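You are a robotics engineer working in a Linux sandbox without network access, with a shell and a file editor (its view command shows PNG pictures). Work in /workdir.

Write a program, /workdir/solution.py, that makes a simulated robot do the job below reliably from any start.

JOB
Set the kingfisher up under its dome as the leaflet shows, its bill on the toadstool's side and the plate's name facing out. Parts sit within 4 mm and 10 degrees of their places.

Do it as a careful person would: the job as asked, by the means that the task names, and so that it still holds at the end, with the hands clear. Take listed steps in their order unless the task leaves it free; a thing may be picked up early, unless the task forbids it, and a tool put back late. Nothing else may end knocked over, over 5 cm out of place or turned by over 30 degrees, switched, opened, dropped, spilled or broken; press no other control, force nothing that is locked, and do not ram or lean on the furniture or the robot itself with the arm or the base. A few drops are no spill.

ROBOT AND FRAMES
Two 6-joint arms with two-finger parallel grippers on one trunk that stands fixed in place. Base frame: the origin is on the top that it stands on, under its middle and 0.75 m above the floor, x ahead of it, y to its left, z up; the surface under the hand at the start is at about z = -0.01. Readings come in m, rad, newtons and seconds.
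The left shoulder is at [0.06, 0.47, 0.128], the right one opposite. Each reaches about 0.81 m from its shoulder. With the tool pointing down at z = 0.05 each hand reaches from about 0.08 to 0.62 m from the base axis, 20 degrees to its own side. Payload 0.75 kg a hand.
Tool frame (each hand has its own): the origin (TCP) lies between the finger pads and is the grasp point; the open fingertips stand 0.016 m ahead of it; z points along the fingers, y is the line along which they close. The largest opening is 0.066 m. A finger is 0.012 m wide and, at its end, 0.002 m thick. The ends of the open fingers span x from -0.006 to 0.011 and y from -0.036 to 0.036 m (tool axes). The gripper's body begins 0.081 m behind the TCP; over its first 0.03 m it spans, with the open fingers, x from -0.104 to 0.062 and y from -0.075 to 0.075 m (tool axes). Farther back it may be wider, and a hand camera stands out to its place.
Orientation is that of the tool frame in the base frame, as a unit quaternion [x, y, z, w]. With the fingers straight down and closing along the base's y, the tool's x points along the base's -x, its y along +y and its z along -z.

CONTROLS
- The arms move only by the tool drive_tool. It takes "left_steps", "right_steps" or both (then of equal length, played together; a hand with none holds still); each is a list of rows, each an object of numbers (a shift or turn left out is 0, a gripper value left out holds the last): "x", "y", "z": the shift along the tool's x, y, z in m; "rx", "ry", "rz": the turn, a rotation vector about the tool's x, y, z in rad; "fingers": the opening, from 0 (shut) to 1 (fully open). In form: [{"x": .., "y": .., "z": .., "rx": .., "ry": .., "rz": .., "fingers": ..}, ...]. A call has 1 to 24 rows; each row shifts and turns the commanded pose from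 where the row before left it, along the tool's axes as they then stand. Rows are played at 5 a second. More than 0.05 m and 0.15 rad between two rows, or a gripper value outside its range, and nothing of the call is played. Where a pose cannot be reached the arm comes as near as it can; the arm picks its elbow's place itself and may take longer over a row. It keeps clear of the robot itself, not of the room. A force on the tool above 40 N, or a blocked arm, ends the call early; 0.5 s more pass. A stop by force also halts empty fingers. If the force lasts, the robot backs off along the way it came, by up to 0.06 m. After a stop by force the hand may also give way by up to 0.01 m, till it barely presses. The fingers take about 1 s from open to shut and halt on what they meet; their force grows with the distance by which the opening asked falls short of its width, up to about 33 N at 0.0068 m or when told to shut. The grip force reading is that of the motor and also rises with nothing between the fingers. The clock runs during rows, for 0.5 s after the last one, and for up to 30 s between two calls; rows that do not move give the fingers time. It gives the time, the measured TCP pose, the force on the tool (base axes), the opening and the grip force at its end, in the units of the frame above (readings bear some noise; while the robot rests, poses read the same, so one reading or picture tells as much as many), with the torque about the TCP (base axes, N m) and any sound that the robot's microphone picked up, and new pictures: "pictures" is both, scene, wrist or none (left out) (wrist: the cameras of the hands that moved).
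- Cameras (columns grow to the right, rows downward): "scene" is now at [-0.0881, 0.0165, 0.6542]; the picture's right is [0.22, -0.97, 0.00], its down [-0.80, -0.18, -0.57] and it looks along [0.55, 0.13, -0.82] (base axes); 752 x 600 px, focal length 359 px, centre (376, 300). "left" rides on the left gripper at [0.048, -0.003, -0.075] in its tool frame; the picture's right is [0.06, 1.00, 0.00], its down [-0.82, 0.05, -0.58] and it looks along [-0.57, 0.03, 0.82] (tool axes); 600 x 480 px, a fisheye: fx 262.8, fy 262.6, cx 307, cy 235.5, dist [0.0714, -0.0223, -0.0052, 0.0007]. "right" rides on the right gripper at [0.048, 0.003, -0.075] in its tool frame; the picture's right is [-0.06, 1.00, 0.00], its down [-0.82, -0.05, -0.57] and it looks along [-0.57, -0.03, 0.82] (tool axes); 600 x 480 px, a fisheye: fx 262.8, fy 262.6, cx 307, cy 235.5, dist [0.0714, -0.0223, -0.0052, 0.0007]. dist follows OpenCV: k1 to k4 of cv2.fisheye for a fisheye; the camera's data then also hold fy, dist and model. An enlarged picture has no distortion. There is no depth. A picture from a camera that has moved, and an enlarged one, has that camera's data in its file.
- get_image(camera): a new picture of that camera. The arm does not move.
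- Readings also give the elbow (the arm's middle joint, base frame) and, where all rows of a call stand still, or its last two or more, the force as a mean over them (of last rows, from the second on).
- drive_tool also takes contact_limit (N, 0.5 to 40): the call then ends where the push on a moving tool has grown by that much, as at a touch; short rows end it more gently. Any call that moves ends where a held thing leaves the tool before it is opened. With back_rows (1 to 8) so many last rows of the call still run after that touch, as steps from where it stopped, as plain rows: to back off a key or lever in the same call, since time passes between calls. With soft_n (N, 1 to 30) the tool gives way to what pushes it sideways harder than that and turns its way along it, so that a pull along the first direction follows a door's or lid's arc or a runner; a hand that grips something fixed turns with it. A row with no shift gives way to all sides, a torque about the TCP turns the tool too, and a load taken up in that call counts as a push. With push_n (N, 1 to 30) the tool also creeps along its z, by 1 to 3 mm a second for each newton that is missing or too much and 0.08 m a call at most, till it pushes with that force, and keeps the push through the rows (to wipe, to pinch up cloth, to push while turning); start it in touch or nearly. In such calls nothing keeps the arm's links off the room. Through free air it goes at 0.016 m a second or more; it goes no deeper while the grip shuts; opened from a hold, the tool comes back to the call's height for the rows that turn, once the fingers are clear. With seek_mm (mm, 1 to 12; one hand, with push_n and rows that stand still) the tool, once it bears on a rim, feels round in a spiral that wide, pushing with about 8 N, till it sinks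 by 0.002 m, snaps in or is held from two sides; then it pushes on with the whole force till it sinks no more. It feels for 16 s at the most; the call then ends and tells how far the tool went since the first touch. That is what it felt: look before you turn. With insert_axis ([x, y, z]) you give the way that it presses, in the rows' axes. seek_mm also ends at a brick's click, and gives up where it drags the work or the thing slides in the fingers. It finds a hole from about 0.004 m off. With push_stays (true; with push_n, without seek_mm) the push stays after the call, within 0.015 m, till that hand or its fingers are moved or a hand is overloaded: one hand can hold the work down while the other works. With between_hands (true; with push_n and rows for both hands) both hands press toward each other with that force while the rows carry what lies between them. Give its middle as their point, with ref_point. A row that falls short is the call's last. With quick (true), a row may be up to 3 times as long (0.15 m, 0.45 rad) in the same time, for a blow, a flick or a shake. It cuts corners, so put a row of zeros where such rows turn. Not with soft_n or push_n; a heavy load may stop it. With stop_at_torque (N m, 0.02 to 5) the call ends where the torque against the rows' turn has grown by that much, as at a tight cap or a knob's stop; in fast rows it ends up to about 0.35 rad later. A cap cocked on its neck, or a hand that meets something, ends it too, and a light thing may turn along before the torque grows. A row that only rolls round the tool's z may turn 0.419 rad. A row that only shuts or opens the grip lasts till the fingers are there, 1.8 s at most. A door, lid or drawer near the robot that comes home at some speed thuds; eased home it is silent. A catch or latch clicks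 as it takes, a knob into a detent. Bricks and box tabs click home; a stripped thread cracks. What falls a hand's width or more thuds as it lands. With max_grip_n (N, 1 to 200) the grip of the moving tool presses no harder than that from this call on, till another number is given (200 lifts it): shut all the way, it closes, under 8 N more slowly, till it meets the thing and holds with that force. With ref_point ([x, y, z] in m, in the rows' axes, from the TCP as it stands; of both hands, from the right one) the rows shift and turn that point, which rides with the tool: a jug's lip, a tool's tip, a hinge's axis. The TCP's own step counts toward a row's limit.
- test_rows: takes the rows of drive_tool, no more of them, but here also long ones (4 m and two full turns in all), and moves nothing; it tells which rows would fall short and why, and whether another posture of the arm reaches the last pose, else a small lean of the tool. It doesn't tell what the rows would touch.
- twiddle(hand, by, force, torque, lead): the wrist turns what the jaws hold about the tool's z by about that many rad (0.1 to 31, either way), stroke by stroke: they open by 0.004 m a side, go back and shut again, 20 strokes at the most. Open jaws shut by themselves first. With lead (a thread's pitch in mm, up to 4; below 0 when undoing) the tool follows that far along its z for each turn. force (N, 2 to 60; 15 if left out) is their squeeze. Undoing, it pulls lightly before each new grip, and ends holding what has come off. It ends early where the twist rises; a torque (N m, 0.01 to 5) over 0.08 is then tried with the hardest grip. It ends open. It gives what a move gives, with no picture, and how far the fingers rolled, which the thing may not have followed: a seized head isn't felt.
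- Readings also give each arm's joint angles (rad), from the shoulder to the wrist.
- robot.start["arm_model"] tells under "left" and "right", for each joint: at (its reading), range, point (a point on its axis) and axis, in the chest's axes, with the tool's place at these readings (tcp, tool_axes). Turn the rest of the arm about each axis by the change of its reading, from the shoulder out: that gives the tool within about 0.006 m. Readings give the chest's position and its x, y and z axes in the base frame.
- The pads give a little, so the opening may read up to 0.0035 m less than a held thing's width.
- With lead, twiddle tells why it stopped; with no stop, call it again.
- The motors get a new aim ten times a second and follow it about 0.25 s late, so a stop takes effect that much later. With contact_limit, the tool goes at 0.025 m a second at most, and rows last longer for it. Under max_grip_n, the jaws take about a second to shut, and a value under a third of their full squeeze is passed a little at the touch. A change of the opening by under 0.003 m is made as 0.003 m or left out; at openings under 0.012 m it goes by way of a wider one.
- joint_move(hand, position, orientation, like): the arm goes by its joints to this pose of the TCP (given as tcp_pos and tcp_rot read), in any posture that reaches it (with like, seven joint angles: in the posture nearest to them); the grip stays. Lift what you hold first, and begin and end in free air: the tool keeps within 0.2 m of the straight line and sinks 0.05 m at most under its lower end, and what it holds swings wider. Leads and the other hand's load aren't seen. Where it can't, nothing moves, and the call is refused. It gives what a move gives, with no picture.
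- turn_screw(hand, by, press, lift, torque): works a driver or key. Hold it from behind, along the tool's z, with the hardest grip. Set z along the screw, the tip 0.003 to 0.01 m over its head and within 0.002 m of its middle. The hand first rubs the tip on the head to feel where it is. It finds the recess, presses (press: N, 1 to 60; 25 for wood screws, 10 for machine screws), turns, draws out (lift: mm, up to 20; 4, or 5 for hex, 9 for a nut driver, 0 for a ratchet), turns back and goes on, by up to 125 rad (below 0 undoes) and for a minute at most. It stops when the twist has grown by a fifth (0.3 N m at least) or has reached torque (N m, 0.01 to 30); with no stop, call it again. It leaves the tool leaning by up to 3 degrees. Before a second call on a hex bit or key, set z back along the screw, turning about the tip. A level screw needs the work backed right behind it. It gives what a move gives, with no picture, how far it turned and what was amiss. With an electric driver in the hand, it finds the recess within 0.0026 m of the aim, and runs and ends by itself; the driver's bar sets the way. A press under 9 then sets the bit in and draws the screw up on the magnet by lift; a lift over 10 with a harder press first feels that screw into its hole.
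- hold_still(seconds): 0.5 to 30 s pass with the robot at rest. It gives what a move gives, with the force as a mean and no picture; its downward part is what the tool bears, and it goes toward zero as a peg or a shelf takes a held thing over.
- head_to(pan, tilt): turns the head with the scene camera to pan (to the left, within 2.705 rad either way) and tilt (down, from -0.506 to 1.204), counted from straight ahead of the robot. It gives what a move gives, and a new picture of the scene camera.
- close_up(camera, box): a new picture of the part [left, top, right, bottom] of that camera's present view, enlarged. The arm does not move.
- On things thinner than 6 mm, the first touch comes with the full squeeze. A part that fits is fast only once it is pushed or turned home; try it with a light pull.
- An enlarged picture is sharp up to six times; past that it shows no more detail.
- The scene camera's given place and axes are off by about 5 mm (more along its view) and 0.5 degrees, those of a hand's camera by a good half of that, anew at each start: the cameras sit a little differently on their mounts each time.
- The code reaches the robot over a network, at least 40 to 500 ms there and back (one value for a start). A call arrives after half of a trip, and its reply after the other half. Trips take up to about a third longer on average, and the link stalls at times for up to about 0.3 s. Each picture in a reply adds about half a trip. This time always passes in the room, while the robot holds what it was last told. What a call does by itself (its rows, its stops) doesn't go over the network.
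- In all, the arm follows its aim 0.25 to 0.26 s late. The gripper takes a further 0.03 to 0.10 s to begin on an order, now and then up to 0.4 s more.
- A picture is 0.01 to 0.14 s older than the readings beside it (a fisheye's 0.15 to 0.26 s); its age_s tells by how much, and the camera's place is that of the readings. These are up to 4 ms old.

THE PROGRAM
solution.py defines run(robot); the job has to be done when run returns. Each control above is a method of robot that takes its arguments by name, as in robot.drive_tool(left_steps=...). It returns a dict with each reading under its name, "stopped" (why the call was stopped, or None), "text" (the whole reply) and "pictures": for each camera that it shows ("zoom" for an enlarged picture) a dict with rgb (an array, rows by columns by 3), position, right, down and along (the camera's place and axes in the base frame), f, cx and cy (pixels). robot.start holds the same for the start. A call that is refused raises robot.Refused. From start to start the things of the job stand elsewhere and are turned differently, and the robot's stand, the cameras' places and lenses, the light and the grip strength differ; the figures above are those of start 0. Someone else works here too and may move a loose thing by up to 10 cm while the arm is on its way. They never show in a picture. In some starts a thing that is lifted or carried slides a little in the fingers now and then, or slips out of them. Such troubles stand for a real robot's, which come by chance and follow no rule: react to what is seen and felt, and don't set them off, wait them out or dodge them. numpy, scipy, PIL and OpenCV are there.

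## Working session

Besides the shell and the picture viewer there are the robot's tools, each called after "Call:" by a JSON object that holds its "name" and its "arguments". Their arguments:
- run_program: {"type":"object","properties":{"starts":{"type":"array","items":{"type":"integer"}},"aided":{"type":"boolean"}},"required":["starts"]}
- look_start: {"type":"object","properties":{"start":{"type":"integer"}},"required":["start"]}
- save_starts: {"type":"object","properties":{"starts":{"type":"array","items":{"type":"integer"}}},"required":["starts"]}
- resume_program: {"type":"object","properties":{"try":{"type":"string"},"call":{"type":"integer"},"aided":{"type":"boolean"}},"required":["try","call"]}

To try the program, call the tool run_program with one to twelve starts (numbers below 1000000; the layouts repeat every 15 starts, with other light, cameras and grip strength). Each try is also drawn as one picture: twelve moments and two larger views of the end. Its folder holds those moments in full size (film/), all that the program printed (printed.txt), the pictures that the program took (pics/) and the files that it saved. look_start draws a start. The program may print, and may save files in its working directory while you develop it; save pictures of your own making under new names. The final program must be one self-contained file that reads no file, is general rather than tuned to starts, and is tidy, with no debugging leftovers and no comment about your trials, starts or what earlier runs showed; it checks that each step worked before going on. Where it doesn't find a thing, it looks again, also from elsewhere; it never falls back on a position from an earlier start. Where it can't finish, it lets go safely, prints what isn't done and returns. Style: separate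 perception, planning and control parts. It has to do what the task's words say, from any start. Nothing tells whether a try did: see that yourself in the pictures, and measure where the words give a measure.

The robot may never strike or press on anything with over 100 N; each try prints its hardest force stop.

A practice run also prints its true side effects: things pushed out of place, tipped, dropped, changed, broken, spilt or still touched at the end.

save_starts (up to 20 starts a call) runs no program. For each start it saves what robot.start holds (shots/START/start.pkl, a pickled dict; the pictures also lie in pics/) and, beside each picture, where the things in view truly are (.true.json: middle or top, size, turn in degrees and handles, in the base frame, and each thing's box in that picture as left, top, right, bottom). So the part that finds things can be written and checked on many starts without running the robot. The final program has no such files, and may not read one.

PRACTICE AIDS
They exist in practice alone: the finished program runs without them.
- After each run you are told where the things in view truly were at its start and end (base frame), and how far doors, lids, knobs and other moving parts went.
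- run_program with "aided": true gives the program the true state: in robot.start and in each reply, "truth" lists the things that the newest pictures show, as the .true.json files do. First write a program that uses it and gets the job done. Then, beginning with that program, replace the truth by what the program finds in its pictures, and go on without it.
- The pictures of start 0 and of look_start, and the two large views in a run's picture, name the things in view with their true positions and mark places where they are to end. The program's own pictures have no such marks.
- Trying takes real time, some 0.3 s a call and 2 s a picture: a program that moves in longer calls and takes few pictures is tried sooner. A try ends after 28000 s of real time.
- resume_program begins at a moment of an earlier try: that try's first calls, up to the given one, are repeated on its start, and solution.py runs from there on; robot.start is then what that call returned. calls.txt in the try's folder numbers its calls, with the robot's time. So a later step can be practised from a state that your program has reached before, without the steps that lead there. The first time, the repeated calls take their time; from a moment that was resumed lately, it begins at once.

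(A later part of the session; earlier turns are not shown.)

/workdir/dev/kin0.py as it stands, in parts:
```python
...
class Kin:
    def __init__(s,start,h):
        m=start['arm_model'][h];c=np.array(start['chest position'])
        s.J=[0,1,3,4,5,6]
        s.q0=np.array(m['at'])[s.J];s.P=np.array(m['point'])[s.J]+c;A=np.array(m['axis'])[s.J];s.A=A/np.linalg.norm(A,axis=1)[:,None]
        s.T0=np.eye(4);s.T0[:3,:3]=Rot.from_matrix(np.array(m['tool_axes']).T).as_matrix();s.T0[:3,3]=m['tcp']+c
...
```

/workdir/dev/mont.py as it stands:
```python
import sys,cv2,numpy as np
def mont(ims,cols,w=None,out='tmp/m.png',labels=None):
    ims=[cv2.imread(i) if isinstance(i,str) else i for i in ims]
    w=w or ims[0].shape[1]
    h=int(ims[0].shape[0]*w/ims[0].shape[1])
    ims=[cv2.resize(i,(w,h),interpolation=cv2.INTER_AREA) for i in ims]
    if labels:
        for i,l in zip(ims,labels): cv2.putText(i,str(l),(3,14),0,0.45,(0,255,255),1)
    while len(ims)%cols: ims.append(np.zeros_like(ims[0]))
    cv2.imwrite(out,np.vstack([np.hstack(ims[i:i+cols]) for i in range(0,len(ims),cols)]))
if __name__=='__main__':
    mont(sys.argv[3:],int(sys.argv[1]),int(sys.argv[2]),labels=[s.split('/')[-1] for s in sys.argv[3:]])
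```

View /workdir/tmp/m.png

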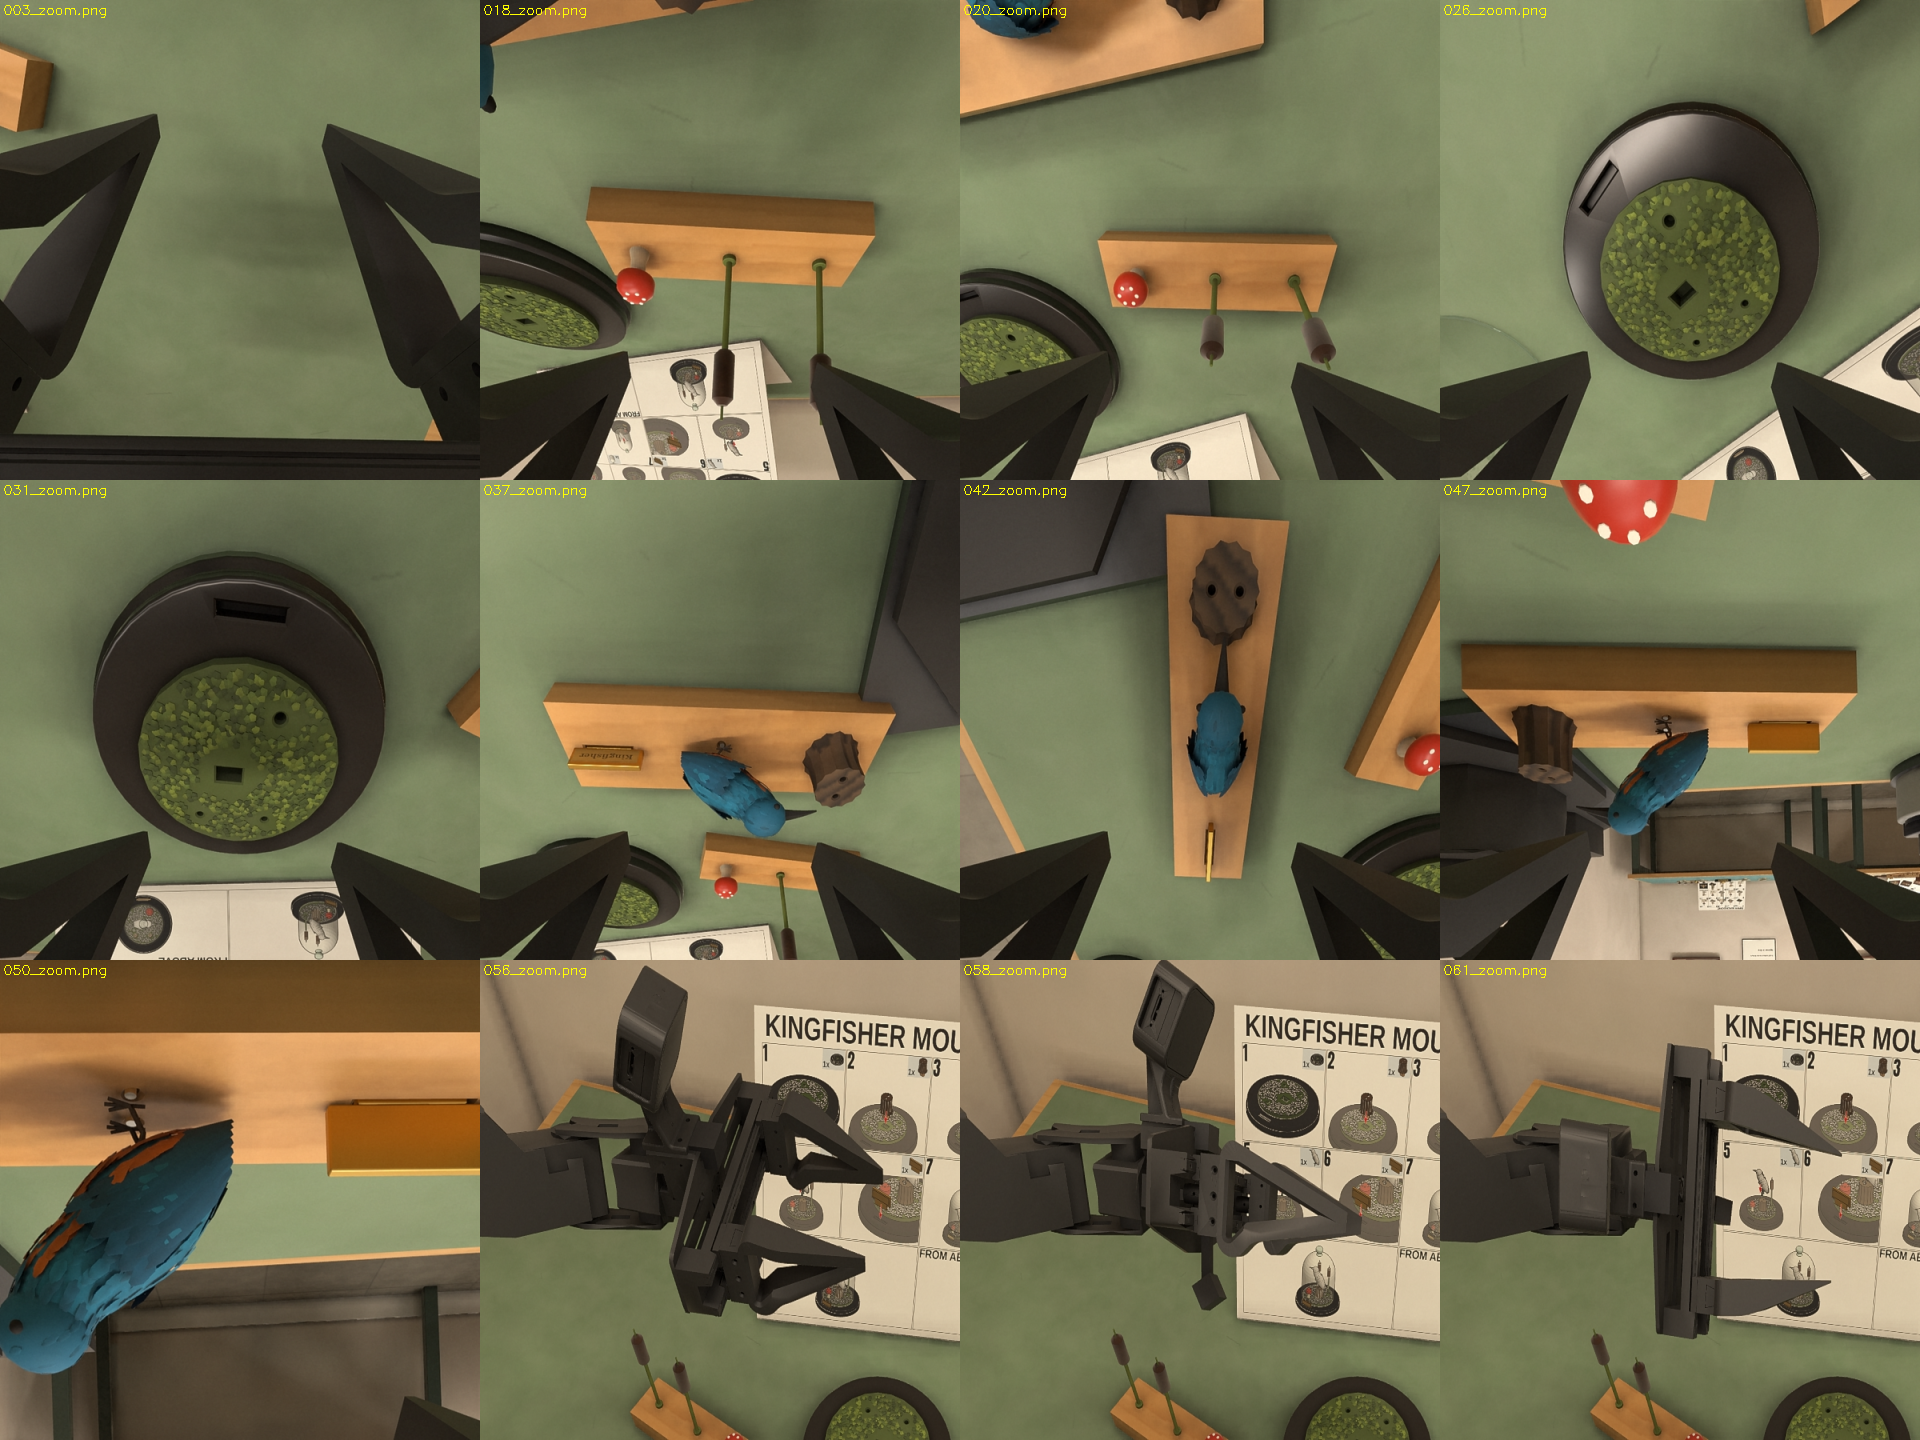

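```bash
cd /workdir; mkdir -p src; cat > src/10_geom.py <<'E'
import itertools
from dataclasses import dataclass

import cv2
import numpy as np
from scipy.ndimage import gaussian_filter1d, uniform_filter1d
from scipy.spatial import ConvexHull
from scipy.spatial.transform import Rotation

MM = 0.001
DEG = np.pi / 180
UP = np.array([0.0, 0.0, 1.0])


class Failure(Exception):
    """A step did not work."""


# ----------------------------------------------------------------------------
# Geometry: poses are 4 x 4 matrices
# ----------------------------------------------------------------------------

def pose_of(position=(0, 0, 0), turn=(0, 0, 0)):
    pose = np.eye(4)
    pose[:3, :3] = Rotation.from_rotvec(turn).as_matrix()
    pose[:3, 3] = position
    return pose


def upright(position, yaw):
    return pose_of(position, (0, 0, yaw))


def inverse(pose):
    result = np.eye(4)
    result[:3, :3] = pose[:3, :3].T
    result[:3, 3] = -pose[:3, :3].T @ pose[:3, 3]
    return result


def apply(pose, points):
    return np.asarray(points) @ pose[:3, :3].T + pose[:3, 3]


def nudged(pose, shift=(0, 0, 0), turn=(0, 0, 0)):
    """The pose shifted, and turned about its own origin, along the base's axes."""
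    result = pose_of(pose[:3, 3] + shift, turn)
    result[:3, :3] = result[:3, :3] @ pose[:3, :3]
    return result


def raised(pose, height):
    return nudged(pose, UP * height)


def difference(pose, other):
    """The shift and turn (six numbers, base axes) that take `other` to `pose`."""
    turn = Rotation.from_matrix(pose[:3, :3] @ other[:3, :3].T).as_rotvec()
    return np.r_[pose[:3, 3] - other[:3, 3], turn]


def length(vector):
    return np.linalg.norm(vector, axis=-1)


def unit(vector):
    return vector / np.maximum(length(vector), 1e-12)[..., None]


def yaw_of(pose):
    return np.arctan2(pose[1, 0] - pose[0, 1], pose[0, 0] + pose[1, 1])


def lean_of(pose):
    return np.arccos(np.clip(pose[2, 2], -1, 1))


def wrapped(angle):
    return (angle + np.pi) % (2 * np.pi) - np.pi


E
cat > src/20_shapes.py <<'E'
# ----------------------------------------------------------------------------
# Perception: shapes, built from convex solids and measured in millimetres
# ----------------------------------------------------------------------------

class Edges:
    """Points along edges, each with its direction and the normals of its two faces."""

    def __init__(self, starts, ends, first, second, colour, creases):
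        spans = ends - starts
        spacing = max(0.5 * MM, np.ptp(starts, axis=0).max() / 80)
        counts = np.ceil(length(spans) / spacing).astype(int)
        edge = np.repeat(np.arange(len(spans)), counts)
        along = np.concatenate([(np.arange(n) + 0.5) / n for n in counts])
        self.points = starts[edge] + along[:, None] * spans[edge]
        self.tangents = unit(spans)[edge]
        self.first, self.second = first[edge], second[edge]
        self.creases = creases[edge]
        self.colour = colour

    def seen_from(self, eye):
        """Points, directions, outward directions and is-outline flags of the edges that show."""
        rays = unit(eye - self.points)
        first, second = (rays * self.first).sum(1), (rays * self.second).sum(1)
        outline = first * second < 0
        shown = outline | (self.creases & (first > 0.12) & (second > 0.12))
        outward = self.first * abs(second)[:, None] + self.second * abs(first)[:, None]
        return self.points[shown], self.tangents[shown], outward[shown], outline[shown]


class Solid:
    """The convex hull of some corners. One without a colour hides things but is not traced."""

    def __init__(self, corners, colour=None, creases=False):
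        self.corners = np.asarray(corners, float) * MM
        self.colour = colour
        hull = ConvexHull(self.corners)
        self.planes = np.unique(hull.equations.round(7), axis=0)
        self.centre = (self.corners.min(0) + self.corners.max(0)) / 2
        self.radius = length(self.corners - self.centre).max()
        face, corner = np.nonzero(hull.neighbors > np.arange(len(hull.neighbors))[:, None])
        first, second = hull.equations[face, :3], hull.equations[hull.neighbors[face, corner], :3]
        starts = self.corners[hull.simplices[face, (corner + 1) % 3]]
        ends = self.corners[hull.simplices[face, (corner + 2) % 3]]
        bend = (first * second).sum(1)
        real = bend < 0.9999
        self.edges = Edges(starts[real], ends[real], first[real], second[real], colour,
                           (bend[real] < 0.4) & creases)

    def distance(self, points):
        """A lower bound of each point's distance from the solid; negative inside."""
        return (points @ self.planes[:, :3].T + self.planes[:, 3]).max(-1)

    def stretch(self, eye, rays, margin):
        """Where unit rays from the eye enter and leave the solid; they miss if entry > exit."""
        entry, leave = np.full(len(rays), np.inf), np.full(len(rays), -np.inf)
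        near = length(np.cross(rays, self.centre - eye)) < self.radius + 2 * abs(margin)
        if near.any():
            slope = rays[near] @ self.planes[:, :3].T
            slope[abs(slope) < 1e-9] = 1e-9
            reach = (margin - self.planes[:, :3] @ eye - self.planes[:, 3]) / slope
            entry[near] = np.where(slope < 0, reach, 0).max(1)
            leave[near] = np.where(slope > 0, reach, np.inf).min(1)
        return entry, leave


class Hole(Edges):
    """The dark mouth of a chamfered hole; its corners run anticlockwise."""

    def __init__(self, corners):
        self.corners = np.asarray(corners, float) * MM
        ends = np.roll(self.corners, -1, axis=0)
        inward = unit(np.cross(UP, ends - self.corners))
        super().__init__(self.corners, ends, unit(inward + UP), -inward, "hole",
                         np.ones(len(ends), bool))

    def seen_from(self, eye):
        rays = unit(eye - self.points)
        shown = ((rays * self.first).sum(1) > 0) & (rays[:, 2] > 0.25)
        return self.points[shown], self.tangents[shown], self.second[shown], self.creases[shown]


class Shape:
    """Solids and holes. Edges of other things within `margin` of its outline are not trusted."""

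    def __init__(self, solids, holes=(), margin=0.0):
        self.solids, self.holes, self.margin = solids, list(holes), margin * MM
        self.traced = [solid.edges for solid in solids if solid.colour] + self.holes
        self.corners = np.vstack([solid.corners for solid in solids])


def ring(radius, z, sides=20, at=(0, 0), phase=0.0):
    angles = (np.arange(sides) + phase) * 2 * np.pi / sides
    return np.c_[at[0] + radius * np.cos(angles), at[1] + radius * np.sin(angles), np.full(sides, z)]


def turned(profile, colour=None, creases=False, **ring_options):
    """A solid of revolution from (radius, height) pairs."""
    return Solid(np.vstack([ring(r, z, **ring_options) for r, z in profile]), colour, creases)


def box(xs, ys, zs, colour=None, creases=False):
    return Solid(list(itertools.product(xs, ys, zs)), colour, creases)


def oblong(half_x, half_y, z, at):
    return [(at[0] + sx * half_x, at[1] + sy * half_y, z)
            for sx, sy in ((1, 1), (-1, 1), (-1, -1), (1, -1))]


E
cat > src/30_track.py <<'E'
# ----------------------------------------------------------------------------
# Perception: fitting shapes to the edges in pictures
# ----------------------------------------------------------------------------

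def tones(rgb):
    """Log brightness, log red/green and log blue/green."""
    logs = np.log(np.asarray(rgb, np.float32) + 10)
    return np.stack([logs.mean(-1), logs[..., 0] - logs[..., 1], logs[..., 2] - logs[..., 1]], -1)


def likeness(tone, limits):
    """1 for a tone within a colour's limits, falling to 0 outside them."""
    outside = np.maximum(np.maximum(limits[..., 0] - tone, tone - limits[..., 1]), 0)
    return np.exp(-0.5 * ((outside / TONE_TOLERANCE) ** 2).sum(-1))


class Body:
    """Something with a pose: a thing with a shape, or a camera without one.

    The pose of a body that rides on another is given in that one's frame.
    """

    def __init__(self, name, shape, pose, rides_on=None):
        self.name, self.shape, self.local, self.rides_on = name, shape, pose, rides_on

    @property
    def pose(self):
        return self.local if self.rides_on is None else self.rides_on.pose @ self.local

    @pose.setter
    def pose(self, pose):
        self.local = pose if self.rides_on is None else inverse(self.rides_on.pose) @ pose

    def ride_on(self, carrier):
        pose, self.rides_on = self.pose, carrier
        self.pose = pose

    def chain(self):
        """The body and all that carries it."""
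        return [self] + ([] if self.rides_on is None else self.rides_on.chain())


class View:
    """A picture without distortion, and the body of the camera that took it."""

    def __init__(self, picture, camera, gains=1.0):
        self.rgb = np.asarray(picture["rgb"], np.float32) * np.float32(gains)
        self.smooth = cv2.GaussianBlur(self.rgb, (0, 0), 0.7)
        self.f = picture["f"]
        self.centre = np.array([picture["cx"], picture["cy"]]) - 0.5
        self.size = np.array(self.rgb.shape[1::-1])
        self.camera = camera

    def project(self, points):
        local = apply(inverse(self.camera.pose), points)
        return self.centre + self.f * local[..., :2] / np.maximum(local[..., 2:], 1e-4)

    def holds(self, pixels, border=0):
        return ((pixels >= border) & (pixels <= self.size - 1 - border)).all(-1)

    def on_level(self, pixels, z):
        """The points at height z that the pixels show."""
        pixels, pose = np.asarray(pixels, float), self.camera.pose
        rays = np.concatenate([(pixels - self.centre) / self.f, np.ones_like(pixels[..., :1])], -1)
        rays = rays @ pose[:3, :3].T
        return pose[:3, 3] + rays * (z - pose[2, 3]) / np.minimum(rays[..., 2:], -1e-3)

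    def colours_at(self, pixels):
        flat = pixels.reshape(len(pixels), -1, 2).astype(np.float32)
        found = cv2.remap(self.smooth, flat, None, cv2.INTER_LINEAR, borderMode=cv2.BORDER_REPLICATE)
        return found.reshape(pixels.shape[:-1] + (3,))

    def mask(self, colour):
        return (likeness(tones(self.smooth), np.array(COLOURS[colour])) > 0.7).astype(np.uint8)


class Trace:
    """The edge points of one body that a view should show, and the picture's edges near them."""

    SPACING = 5

    def __init__(self, view, body, others):
        self.view, self.body = view, body
        pose, eye = body.pose, view.camera.pose[:3, 3]
        found = [edges.seen_from(apply(inverse(pose), eye)) for edges in body.shape.traced]
        group = np.concatenate([np.full(len(f[0]), i) for i, f in enumerate(found)])
        points, tangents, outward, outline = (np.concatenate(column) for column in zip(*found))
        pixels = view.project(apply(pose, points))
        keep = np.flatnonzero(view.holds(pixels, 5))
        cells = np.c_[pixels[keep] // self.SPACING, group[keep]] @ [1, 1e3, 1e6]
        keep = keep[np.unique(cells, return_index=True)[1]]
        hidden, blends = self._sight(eye, apply(pose, points[keep]), group[keep], others)
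        keep = keep[~hidden]
        self.points, self.pixels, self.group = points[keep], pixels[keep], group[keep]
        self.contrasts = outline[keep] & ~blends[~hidden]
        along = unit(view.project(apply(pose, self.points + 1e-4 * tangents[keep])) - self.pixels)
        out = view.project(apply(pose, self.points + 1e-4 * unit(outward[keep]))) - self.pixels
        normals = np.c_[along[:, 1], -along[:, 0]]
        self.normals = normals * np.where((normals * out).sum(1) < 0, -1, 1)[:, None]

    def _sight(self, eye, points, group, others):
        """Which points are hidden, and which lie before a background of their own colour."""
        traced = self.body.shape.traced
        colours = np.array([edges.colour for edges in traced])[group]
        reach, rays = length(points - eye), unit(points - eye)
        hidden, blends = np.zeros(len(points), bool), np.zeros(len(points), bool)
        behind = np.full(len(points), np.inf)
        for body in [self.body] + [other for other in others if other is not self.body]:
            own, back = body is self.body, inverse(body.pose)
            local_eye, local_rays = apply(back, eye), rays @ back[:3, :3].T
            for solid in body.shape.solids:
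                entry, leave = solid.stretch(local_eye, local_rays,
                                             -0.03 * MM if own else body.shape.margin)
                hit = entry < leave
                slack = np.where(own & (colours == "hole"), 8 * MM, 0.05 * MM)
                hidden |= hit & (entry < reach - slack)
                nearest = hit & (entry < behind)
                behind[nearest] = entry[nearest]
                blends[nearest] = colours[nearest] == solid.colour
        return hidden, blends

    def search(self, reach):
        """Find the likeliest edges within `reach` pixels across each point."""
        steps = np.arange(-reach - 5, reach + 6)
        along = self.normals[:, ::-1] * [1, -1]
        grid = (self.pixels[:, None, None] + steps[:, None, None] * self.normals[:, None, None]
                + np.linspace(-3, 3, 5)[:, None] * along[:, None, None])
        profile = self.view.colours_at(grid).mean(2)
        level = uniform_filter1d(profile.mean(-1), 9, axis=1) + 20
        jump = length(np.gradient(profile, axis=1))
        limits = np.array([COLOURS[edges.colour] for edges in self.body.shape.traced])[self.group]
        own = likeness(tones(uniform_filter1d(profile, 3, axis=1)), limits[:, None])
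        before, middle, after = jump[:, 4:-6], jump[:, 5:-5], jump[:, 6:-4]
        strength = (middle / level[:, 5:-5]) ** 2
        score = strength / (strength + 0.05 ** 2) * (0.03 + 0.97 * own[:, 2:-8])
        score *= 1 - 0.7 * self.contrasts[:, None] * own[:, 8:-2]
        score *= (middle >= before) & (middle > after) & self.view.holds(grid[:, 5:-5, 2], 2)
        best = np.argsort(-score, axis=1)[:, :5]
        fraction = 0.5 * (before - after) / np.minimum(before - 2 * middle + after, -1e-6)
        self.offsets = np.take_along_axis(steps[5:-5] + np.clip(fraction, -0.5, 0.5), best, 1)
        self.scores = np.take_along_axis(score, best, 1)

    def pulls(self, blur):
        """How far each point is drawn along its normal (pixels), and with what weight."""
        moved = self.view.project(apply(self.body.pose, self.points)) - self.pixels
        gaps = self.offsets - (moved * self.normals).sum(1)[:, None]
        votes = self.scores ** 2 * np.exp(-0.5 * (gaps / blur) ** 2)
        total = votes.sum(1)
        return (votes * gaps).sum(1) / (total + 1e-12), total / (total + 0.08)

    def slopes(self, free):
        """How each point moves along its normal as each free body shifts and turns."""
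        camera, points = self.view.camera.pose, apply(self.body.pose, self.points)
        local = apply(inverse(camera), points)
        depth = np.maximum(local[:, 2:], 1e-3)
        push = np.c_[self.normals, -(self.normals * local[:, :2] / depth).sum(1)]
        push = (push * self.view.f / depth) @ camera[:3, :3].T
        columns = []
        for body in free:
            sign = int(body in self.body.chain()) - int(body in self.view.camera.chain())
            columns.append(sign * np.c_[push, np.cross(points - body.pose[:3, 3], push)])
        return np.hstack(columns)


class Belief:
    """How far a body may be from its present pose: shift in mm and turn in degrees.

    They count along the axes of `frame` (given in the body's own) and about its origin.
    """

    def __init__(self, body, shift, turn, frame=np.eye(4)):
        self.body, self.expected, self.frame = body, body.local.copy(), frame
        self.spread = np.r_[np.broadcast_to(shift, 3) * MM, np.broadcast_to(turn, 3) * DEG]

    def terms(self):
        """The scaled deviation from the expected pose, and its slopes."""
        error = difference(inverse(self.expected @ self.frame) @ self.body.local @ self.frame, np.eye(4))
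        pose = self.body.pose
        frame = pose @ self.frame
        axes, arm = frame[:3, :3].T, frame[:3, 3] - pose[:3, 3]
        slopes = np.block([[axes, np.cross(arm, axes)], [np.zeros((3, 3)), axes]])
        return error / self.spread, slopes / self.spread[:, None]


def fit(views, traced, others, beliefs, reaches=(16, 8, 4, 3)):
    """Move the bodies of `beliefs` till the edges of `traced` lie on those in the views.

    `others` only hide things. Returns the traces of the last pass.
    """
    free = [belief.body for belief in beliefs]
    traces = []
    for reach in reaches:
        traces = [Trace(view, body, traced + others) for view in views for body in traced]
        traces = [trace for trace in traces if len(trace.points)]
        for trace in traces:
            trace.search(reach)
        for blur in np.geomspace(0.6 * reach, max(0.2 * reach, 0.8), 6 if free else 0):
            normal, right = np.zeros((6 * len(free),) * 2), np.zeros(6 * len(free))
            for trace in traces:
                pull, weight = trace.pulls(blur)
                slopes = trace.slopes(free)
                weighted = slopes.T * weight / (0.5 + blur) ** 2
                normal += weighted @ slopes
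                right += weighted @ pull
            for i, belief in enumerate(beliefs):
                error, slopes = belief.terms()
                block = slice(6 * i, 6 * i + 6)
                normal[block, block] += slopes.T @ slopes
                right[block] -= slopes.T @ error
            steps = np.linalg.solve(normal, right).reshape(-1, 6)
            for body, step in sorted(zip(free, steps), key=lambda pair: -len(pair[0].chain())):
                body.pose = nudged(body.pose, step[:3], step[3:])
    return traces


def support(traces, body, view=None, blur=1.5):
    """The share of a body's expected edge points that the pictures confirm."""
    weights = [trace.pulls(blur)[1] for trace in traces
               if trace.body is body and view in (None, trace.view)]
    return sum(w.sum() for w in weights) / (sum(len(w) for w in weights) + 8)


E
cat > dev/base.py <<'E'
import glob,json,pickle,os,sys
sys.path.insert(0,'/workdir/dev')
from mont import mont
for f in sorted(glob.glob('/workdir/src/*.py')): exec(compile(open(f).read(),f,'exec'))
np.set_printoptions(suppress=True,precision=2,linewidth=200)
def loadpic(p):
    p=p.replace('.png','');j=json.load(open(p+'.json'));j['rgb']=cv2.imread(p+'.png')[...,::-1].copy();return j
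def campose(j):
    T=np.eye(4);T[:3,:3]=Rotation.from_matrix(np.c_[j['right'],j['down'],j['along']]).as_matrix();T[:3,3]=j['position'];return T
def loadview(p):
    j=loadpic(p);v=View(j,Body('cam',None,campose(j)));v.given=campose(j);v.path=p;return v
exec(open('/workdir/dev/draw.py').read())
def d6(a,b): d=difference(a,b);return np.r_[d[:3]/MM,d[3:]/DEG]
E
cat > dev/draw.py <<'E'
def draw(view,traces,scale=1,crop=None,gain=1.0):
    im=np.clip(255*(view.rgb[...,::-1]*gain/255)**0.8,0,255).astype(np.uint8)
    im=cv2.resize(im,None,fx=scale,fy=scale,interpolation=cv2.INTER_CUBIC)
    for t in traces:
        if t.view is not view: continue
        px=view.project(apply(t.body.pose,t.points));w=t.pulls(1.5)[1] if hasattr(t,'scores') else np.ones(len(px))
        for p,k in zip(px,w):
            x,y=((p+0.5)*scale-0.5).astype(int)
            if 0<=x<im.shape[1]-1 and 0<=y<im.shape[0]-1: im[y:y+2,x:x+2]=(255,255,0) if k>0.4 else (255,0,255)
    if crop is not None: im=im[int(crop[1]*scale):int(crop[3]*scale),int(crop[0]*scale):int(crop[2]*scale)]
    return im
E
cat > dev/pm.py <<'E'
from base import *
import base
base.TONE_TOLERANCE=np.array([0.2,0.05,0.1])
base.COLOURS=dict(wood=((3.7,5.6),(.2,.55),(-.9,-.35)),moss=((3.2,5),(-.2,.05),(-1.3,-.5)),ebony=((2.5,4.2),(0.02,.35),(-.4,0)),hole=((0,3.3),(-.2,.4),(-.8,.1)),
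 bark=((2.9,4.5),(.15,.5),(-.7,-.2)),stem=((3,4.7),(-.15,.15),(-1.6,-.6)),cap=((3,5.2),(.7,2),(-.6,.1)),cream=((3.8,5.6),(.1,.4),(-.6,-.15)),brass=((3,5.4),(.1,.65),(-2,-.7)),blue=((3,5),(-1.5,-.25),(-.2,.4)))
P=dict(R0=92,z0=-23,R1=89,z1=-10,R2=88,zt=-6,Rm=60,hd=-1.5,mx=6,my=0,mw=7.5,mh=5,b1x=-20,b1y=36,b2x=26,b2y=34,br=2.7,tx=-22,ty=-36,tr=3.5,sy=-78,sw=15.5,sh=2.3,
 colR=5,colH=3,stemR=2.2,headR=6.5,h0=60,h1=90,h2=93,h2r=3,sx=0,
 s0=6,s1=4.5,capz0=17,capr0=9,capz1=21,capr1=12,capz2=25,capr2=11.6,capr3=9.3,capr4=5,capz5=33.5)
def plinth(p):
    return Shape([turned([(p['R0'],-30),(p['R0'],p['z0'])],'ebony',sides=40),turned([(p['R1'],p['z0']),(p['R1'],p['z1']),(p['R2'],p['zt'])],'ebony',sides=40),
      turned([(p['Rm'],p['zt']),(p['Rm'],0)],'moss',sides=32)],
      [Hole(oblong(p['mw'],p['mh'],p['hd'],(p['mx'],p['my']))),Hole(ring(p['br'],p['hd'],at=(p['b1x'],p['b1y']))),Hole(ring(p['br'],p['hd'],at=(p['b2x'],p['b2y']))),Hole(ring(p['tr'],p['hd'],at=(p['tx'],p['ty']))),Hole(oblong(p['sw'],p['sh'],p['zt']+p['hd'],(p['sx'],p['sy'])))],margin=-0.3)
def ortho(v,pose,x0,x1,y0,y1,s,plane='xy',z=0,grid=10,gamma=0.6):
    X,Y=np.meshgrid(np.arange(x0,x1,1/s),np.arange(y1,y0,-1/s));Z=np.full_like(X,z)
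    Pn=dict(xy=(X,Y,Z),xz=(X,Z,Y),yz=(Z,X,Y))[plane]
    px=v.project(apply(pose,np.stack(Pn,-1)*MM)).astype(np.float32)
    im=cv2.remap(v.rgb,px,None,cv2.INTER_CUBIC);im=(255*(np.clip(im,0,255)/255)**gamma).astype(np.uint8)[...,::-1].copy()
    if grid:
        for x in range(int(np.ceil(x0/grid))*grid,int(x1),grid):
            cv2.putText(im,str(x),(int((x-x0)*s)-6,im.shape[0]-3),0,0.33,(255,255,255))
            for y in range(int(np.ceil(y0/grid))*grid,int(y1),grid):
                cv2.drawMarker(im,(int(round((x-x0)*s)),int(round((y1-y)*s))),(255,255,0),0,3)
                if x-grid<x0: cv2.putText(im,str(y),(0,int((y1-y)*s)+3),0,0.33,(255,255,255))
    return im
E
cat > tmp/a.py <<'E'
import sys;sys.path.insert(0,'dev')
from pm import *
v=loadview('runs/002_start0/pics/007_zoom.png')
b=Body('p',plinth(P),upright([0.335,0.099,0.02],-94*DEG))
import time;t=time.time()
tr=fit([v],[b],[],[Belief(b,20,(1,1,1))],(40,20,10,5,3));print(time.time()-t,support(tr,b),d6(b.pose,upright([0.335,0.099,0.02],-94*DEG)))
w=loadview('runs/004_start0/pics/031_zoom.png')
tr2=fit([w],[b],[],[Belief(w.camera,20,5)],(60,30,15,8,5,3));print(support(tr2,b),d6(w.camera.pose,w.given))
mont([draw(v,tr,crop=(60,0,660,600)),ortho(v,b.pose,-70,70,-90,50,4.2857),draw(w,tr2)],3)
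E
python3 tmp/a.py
```

```text
0.10165047645568848 0.5210478677564515 [ 1.46  4.08 -3.69  1.86  0.13  1.81]
0.6301209007430543 [-6.42 -0.87 -0.87  2.29  1.77 -0.54]
```

View /workdir/tmp/m.png

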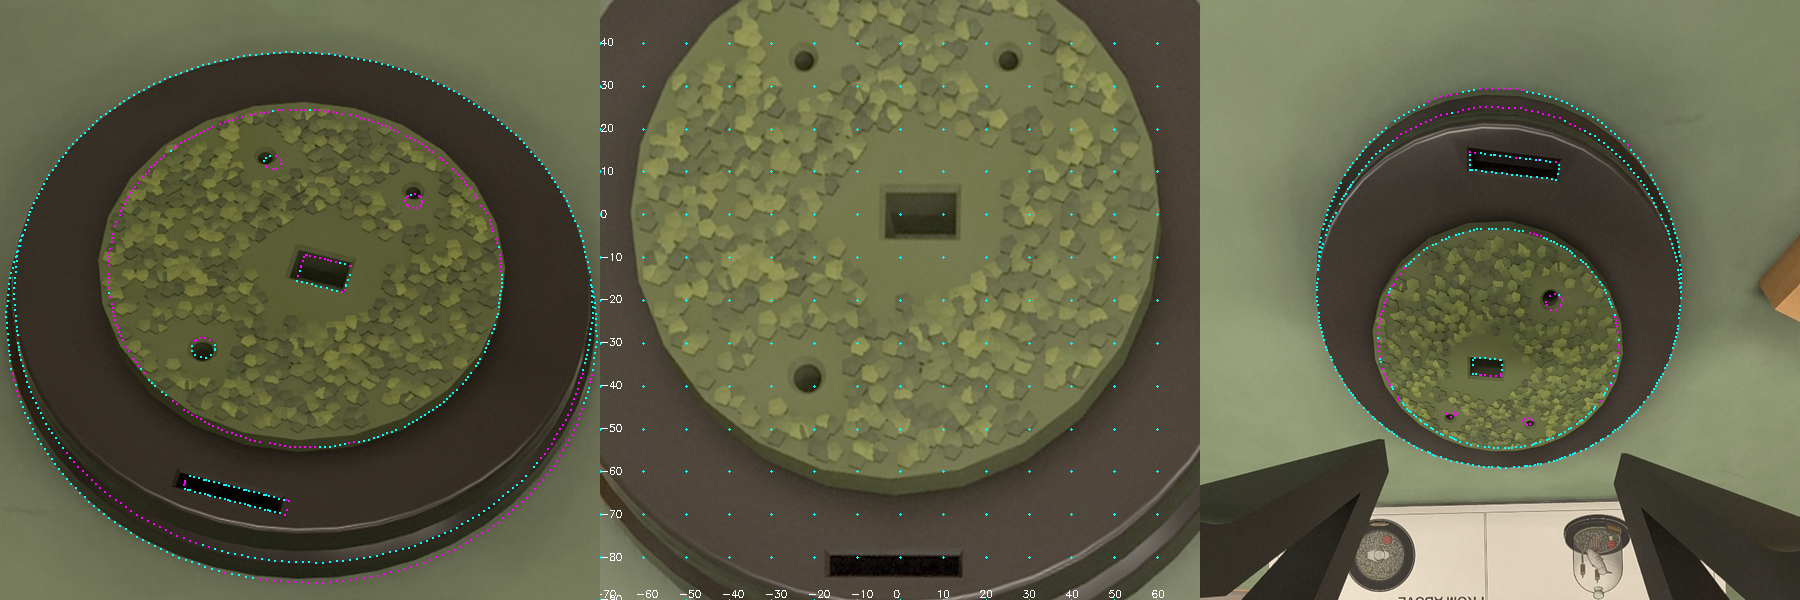

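```bash
cd /workdir; cat >> dev/pm.py <<'E'
from scipy.spatial import cKDTree
_oi=Edges.__init__
def _ni(self,starts,ends,*a):
    _oi(self,starts,ends,*a)
    spans=ends-starts;spacing=max(0.5*MM,np.ptp(starts,axis=0).max()/80);counts=np.ceil(length(spans)/spacing).astype(int)
    e=np.repeat(np.arange(len(spans)),counts);self._s=starts[e];self._e=ends[e];self._t=np.concatenate([(np.arange(n)+.5)/n for n in counts])
Edges.__init__=_ni
def corners_of(sh): return [s.corners for s in sh.solids if s.colour]+[h.corners for h in sh.holes]
def shapefit(obs,beliefs,P,keys,reaches,sig=2.0):
    """obs: list of (view, traced, others); bodies with .make are parametric"""
    free=[b.body for b in beliefs];P0=dict(P)
    bodies={id(b):b for _,t,o in obs for b in t+o}.values()
    for reach in reaches:
        D={}
        for mk in {b.make for b in bodies if hasattr(b,'make')}:
            sh=mk(P);c0=corners_of(sh);used=set()
            class Spy(dict):
                def __getitem__(s,k): used.add(k);return P[k]
            mk(Spy())
            D[mk]=(sh,c0,{k:[(a-b)/0.01 for a,b in zip(corners_of(mk({**P,k:P[k]+0.01})),c0)] for k in keys if k in used})
        for b in bodies:
            if hasattr(b,'make'): b.shape=D[b.make][0]
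        trs=[Trace(v,b,t+o) for v,t,o in obs for b in t];trs=[t for t in trs if len(t.points)]
        for t in trs:
            t.search(reach);t.dp=np.zeros((len(t.points),3,len(keys)))
            if hasattr(t.body,'make'):
                sh,c0,dc=D[t.body.make]
                for g in np.unique(t.group):
                    m=t.group==g;E=sh.traced[g];i=cKDTree(E.points).query(t.points[m])[1];kd=cKDTree(c0[g])
                    a=kd.query(E._s[i])[1];b=kd.query(E._e[i])[1];tt=E._t[i][:,None]
                    for k in dc: t.dp[m,:,keys.index(k)]=dc[k][g][a]*(1-tt)+dc[k][g][b]*tt
        n=6*len(free)
        for blur in np.geomspace(0.6*reach,max(0.2*reach,0.8),8):
            N=np.zeros((n+len(keys),)*2);r=np.zeros(n+len(keys))
            for t in trs:
                pull,w=t.pulls(blur);fr=[i for i,b in enumerate(free) if b in t.body.chain() or b in t.view.camera.chain()]
                cam=t.view.camera;ro=cam.rides_on;cam.ride_on(None);own=t.slopes([t.body])[:,:3]@t.body.pose[:3,:3];cam.ride_on(ro)
                if cam in t.body.chain():
                    own=t.slopes([t.body])[:,:3]@t.body.pose[:3,:3]
                S=np.einsum('ni,nik->nk',own,t.dp)
                if fr: S=np.c_[t.slopes([free[i] for i in fr]),S]
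                ix=np.array([6*i+j for i in fr for j in range(6)]+list(range(n,n+len(keys))),int)
                W=S.T*w/(0.5+blur)**2;N[np.ix_(ix,ix)]+=W@S;r[ix]+=W@pull
            for i,b in enumerate(beliefs):
                e,S=b.terms();s=slice(6*i,6*i+6);N[s,s]+=S.T@S;r[s]-=S.T@e
            for i,k in enumerate(keys): N[n+i,n+i]+=1/sig**2;r[n+i]-=(P[k]-P0[k])/sig**2
            x=np.linalg.solve(N,r)
            for b,s in sorted(zip(free,x[:n].reshape(-1,6)),key=lambda p:-len(p[0].chain())): b.pose=nudged(b.pose,s[:3],s[3:])
            for i,k in enumerate(keys): P[k]+=x[n+i]
            for t in trs: t.points=t.points+t.dp@x[n:]
    sd=np.sqrt(np.diag(np.linalg.inv(N)))[n:]
    print(', '.join(f'{k}={P[k]:.2f}'+('?' if s>0.3 else '') for k,s in zip(keys,sd)))
    return trs
def pbody(name,make,pose,on=None):
    b=Body(name,make(P),pose,on);b.make=make;return b
E
cat > tmp/a.py <<'E'
import sys;sys.path.insert(0,'dev')
from pm import *
P.update(Rm=62.5,b1x=-21,b2x=27,b2y=36,sy=-80,R1=90,R2=88.5)
vs=[loadview('runs/002_start0/pics/007_zoom.png')]+[loadview(f) for f in sorted(glob.glob('runs/004_start0/pics/*zoom.png'))[11:15]]+[loadview('runs/003_start0/pics/044_zoom.png')]
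b=pbody('p',plinth,upright([0.335,0.099,0.02],-94*DEG))
for v in vs: fit([v],[b],[],[Belief(v.camera,20,5 if v is not vs[0] else .3)],(60,30,15,8))
tr=shapefit([(v,[b],[]) for v in vs],[Belief(v.camera,20,5) for v in vs],P,'z0 R1 z1 R2 zt Rm hd mx mw mh b1x b1y b2x b2y br tx ty tr sy sw sh'.split(),(12,8,8,5,5,3,3))
for v in vs: print(support(tr,b,v),d6(v.camera.pose,v.given))
mont([draw(vs[0],tr,crop=(60,0,660,600)),ortho(vs[1],b.pose,-100,100,-100,100,3,grid=20),draw(vs[-1],tr)],3)
E
python3 tmp/a.py
```

```text
z0=-26.36, R1=89.11, z1=-9.06, R2=87.74, zt=-7.02, Rm=61.85, hd=-1.08, mx=5.93, mw=8.33, mh=5.27, b1x=-22.02, b1y=35.80, b2x=25.96, b2y=35.79, br=2.21, tx=-20.03, ty=-38.11, tr=3.26, sy=-78.40, sw=15.73, sh=2.77
0.8155667768642159 [-1.86  5.89  7.55 -0.38  0.25 -0.98]
0.8128911354422912 [-3.58  9.35  3.78 -1.57  0.71 -2.28]
0.812179683567007 [ 3.16  5.11  4.6  -1.19  0.22 -1.41]
0.7695691812615296 [-6.99  6.1   2.49  0.05  1.96 -2.49]
0.7565745589059362 [-1.4   8.03  1.59  0.1  -0.16 -1.02]
0.7639274856021859 [-1.92  7.03  3.38 -1.14  0.77 -1.47]
```

View /workdir/tmp/m.png

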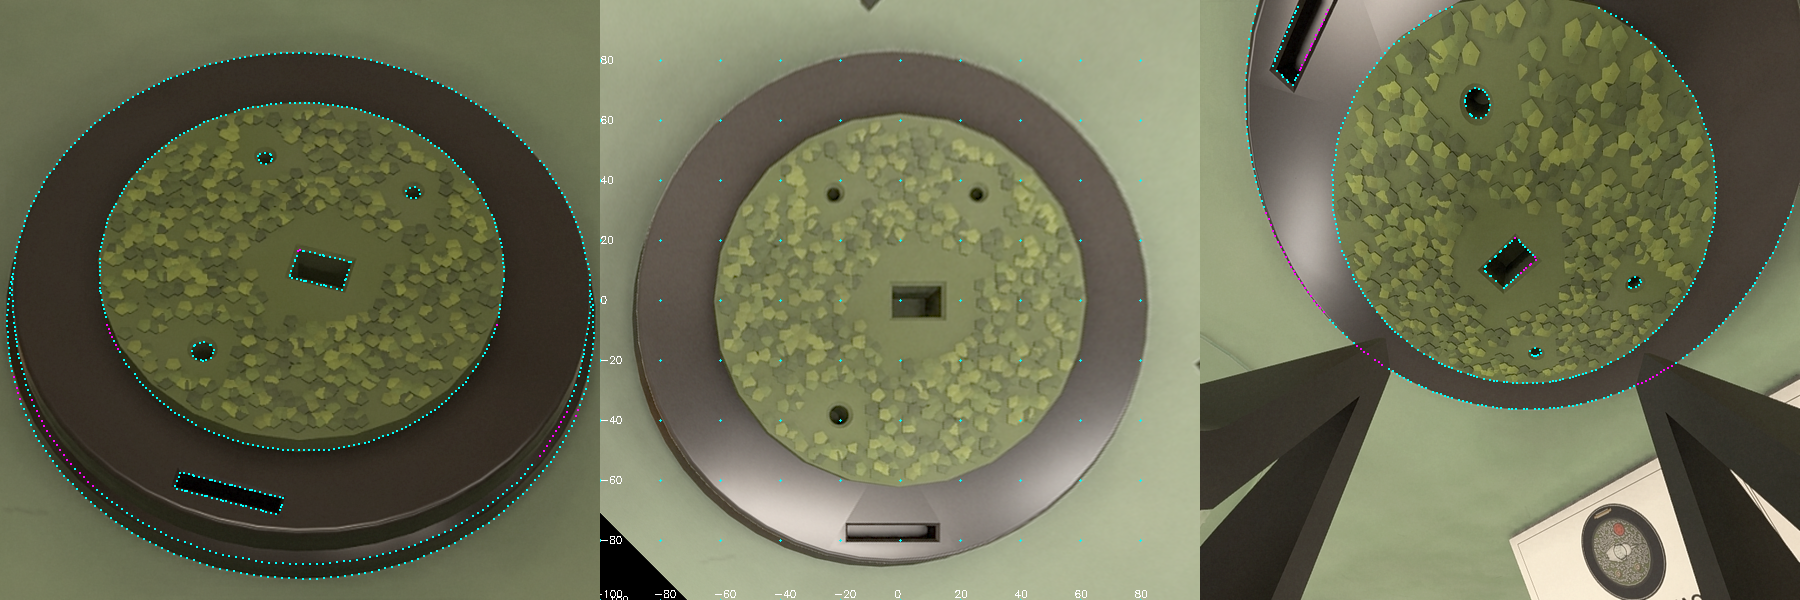

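```bash
cd /workdir; cat > tmp/a.py <<'E'
import sys;sys.path.insert(0,'dev')
from pm import *
F=sorted(glob.glob('runs/004_start0/pics/*zoom.png'))
g=Body('g',Shape([box((-85,85),(-25,25),(-24,0),'wood',True)]),upright([0.306,0.312,0.014],-109*DEG))
b=Body('b',Shape([box((-105,105),(-30,30),(-24,0),'wood',True)]),upright([0.156,0.271,0.014],-101*DEG))
V={}
for i in (8,9,10,15,16,17,18,19,20):
    v=V[i]=loadview(F[i]);B=g if i<12 else b
    if i==20: v.camera.pose=V[19].camera.pose@inverse(V[19].given)@v.given
    tr=fit([v],[B],[],[Belief(v.camera,20,5) if i<20 else Belief(v.camera,1,.3)],(60,30,15,8,4,3));print(i,support(tr,B),d6(v.camera.pose,v.given))
P.update(z0=-26.36, R1=89.11, z1=-9.06, R2=87.74, zt=-7.02, Rm=61.85, hd=-1.08, mx=5.93, mw=8.33, mh=5.27, b1x=-22.02, b1y=35.80, b2x=25.96, b2y=35.79, br=2.21, tx=-20.03, ty=-38.11, tr=3.26, sy=-78.40, sw=15.73, sh=2.77)
p=pbody('p',plinth,upright([0.335,0.099,0.02],-94*DEG))
v=loadview('runs/003_start0/pics/044_zoom.png');w=loadview(F[13]);u=loadview(F[14])
for x in (v,w,u):
  tr=fit([x],[p],[],[Belief(x.camera,20,5)],(60,30,15,8,4,3));t=tr[0]
  for gi in (0,1,2):
    m=(t.group==gi)&(t.scores[:,0]>.4)
    if m.sum()<20: continue
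    px=t.pixels[m]+t.normals[m]*t.offsets[m,:1]
    q=apply(inverse(p.pose),np.array([x.on_level(a,0.02+z) for a,z in zip(px,t.points[m,2])]))/MM
    r=np.hypot(q[:,0],q[:,1]);a=np.arctan2(q[:,1],q[:,0]);c=[np.mean((r-r.mean())*np.exp(1j*n*a)) for n in range(16,65)]
    k=np.argmax(np.abs(c));print(gi,r.mean(),k+16,abs(c[k]),np.angle(c[k])/2/np.pi)
mont([ortho(V[8],g.pose,-25,85,-5,105,5.4545,'xz'),ortho(V[19],b.pose,-95,25,-20,100,5,'xz'),ortho(V[16],b.pose,-95,25,-20,100,5,'xz'),ortho(V[17],b.pose,-95,-55,-20,20,15,z=32,grid=5),ortho(V[16],b.pose,45,105,-20,40,10,'xz',z=-2,grid=5),ortho(V[17],b.pose,-70,30,-50,50,6,z=40)],3)
E
python3 tmp/a.py
```

```text
8 0.8576536915246884 [-8.87  5.03  0.14  0.86  1.59 -0.9 ]
9 0.8640834521834727 [-6.98  2.2   3.52 -1.23  0.36 -1.69]
10 0.8383211665668149 [ 0.13  5.34  3.98 -0.35 -1.94 -0.46]
15 0.7724935658081441 [-7.55  6.13  3.27  1.01  2.29 -2.17]
16 0.7709559236919513 [-7.87  9.35  0.3   3.04  2.19 -0.93]
17 0.8811789505305034 [-0.28  4.74  3.13 -1.27  1.54 -2.25]
18 0.7838084200843326 [ 2.82 -4.08  3.31 -3.48  0.58 -1.22]
19 0.7543686989835879 [ 4.28 -6.02  1.22 -4.29  0.35 -0.37]
20 0.5462625135633185 [ 4.63 -6.06  1.68 -4.32  0.72 -0.4 ]
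1 87.9957209151763 24 0.07288593601677995 -0.4725194187348874
2 61.63458657286074 24 0.09939126024215009 0.016876760349735693
0 91.74779935865021 23 0.10380596849011578 0.2761567364547079
1 88.28892590455062 24 0.10525106263449814 0.022125531252550977
2 61.66927818212006 24 0.08821332950322855 -0.015805978022544458
0 91.96172251993151 16 0.17253736336123146 -0.1298028997598037
1 88.30352819722505 23 0.06618100094877505 -0.019567284470951973
2 61.666102271333344 24 0.07609503403431749 0.017752971027387057
```

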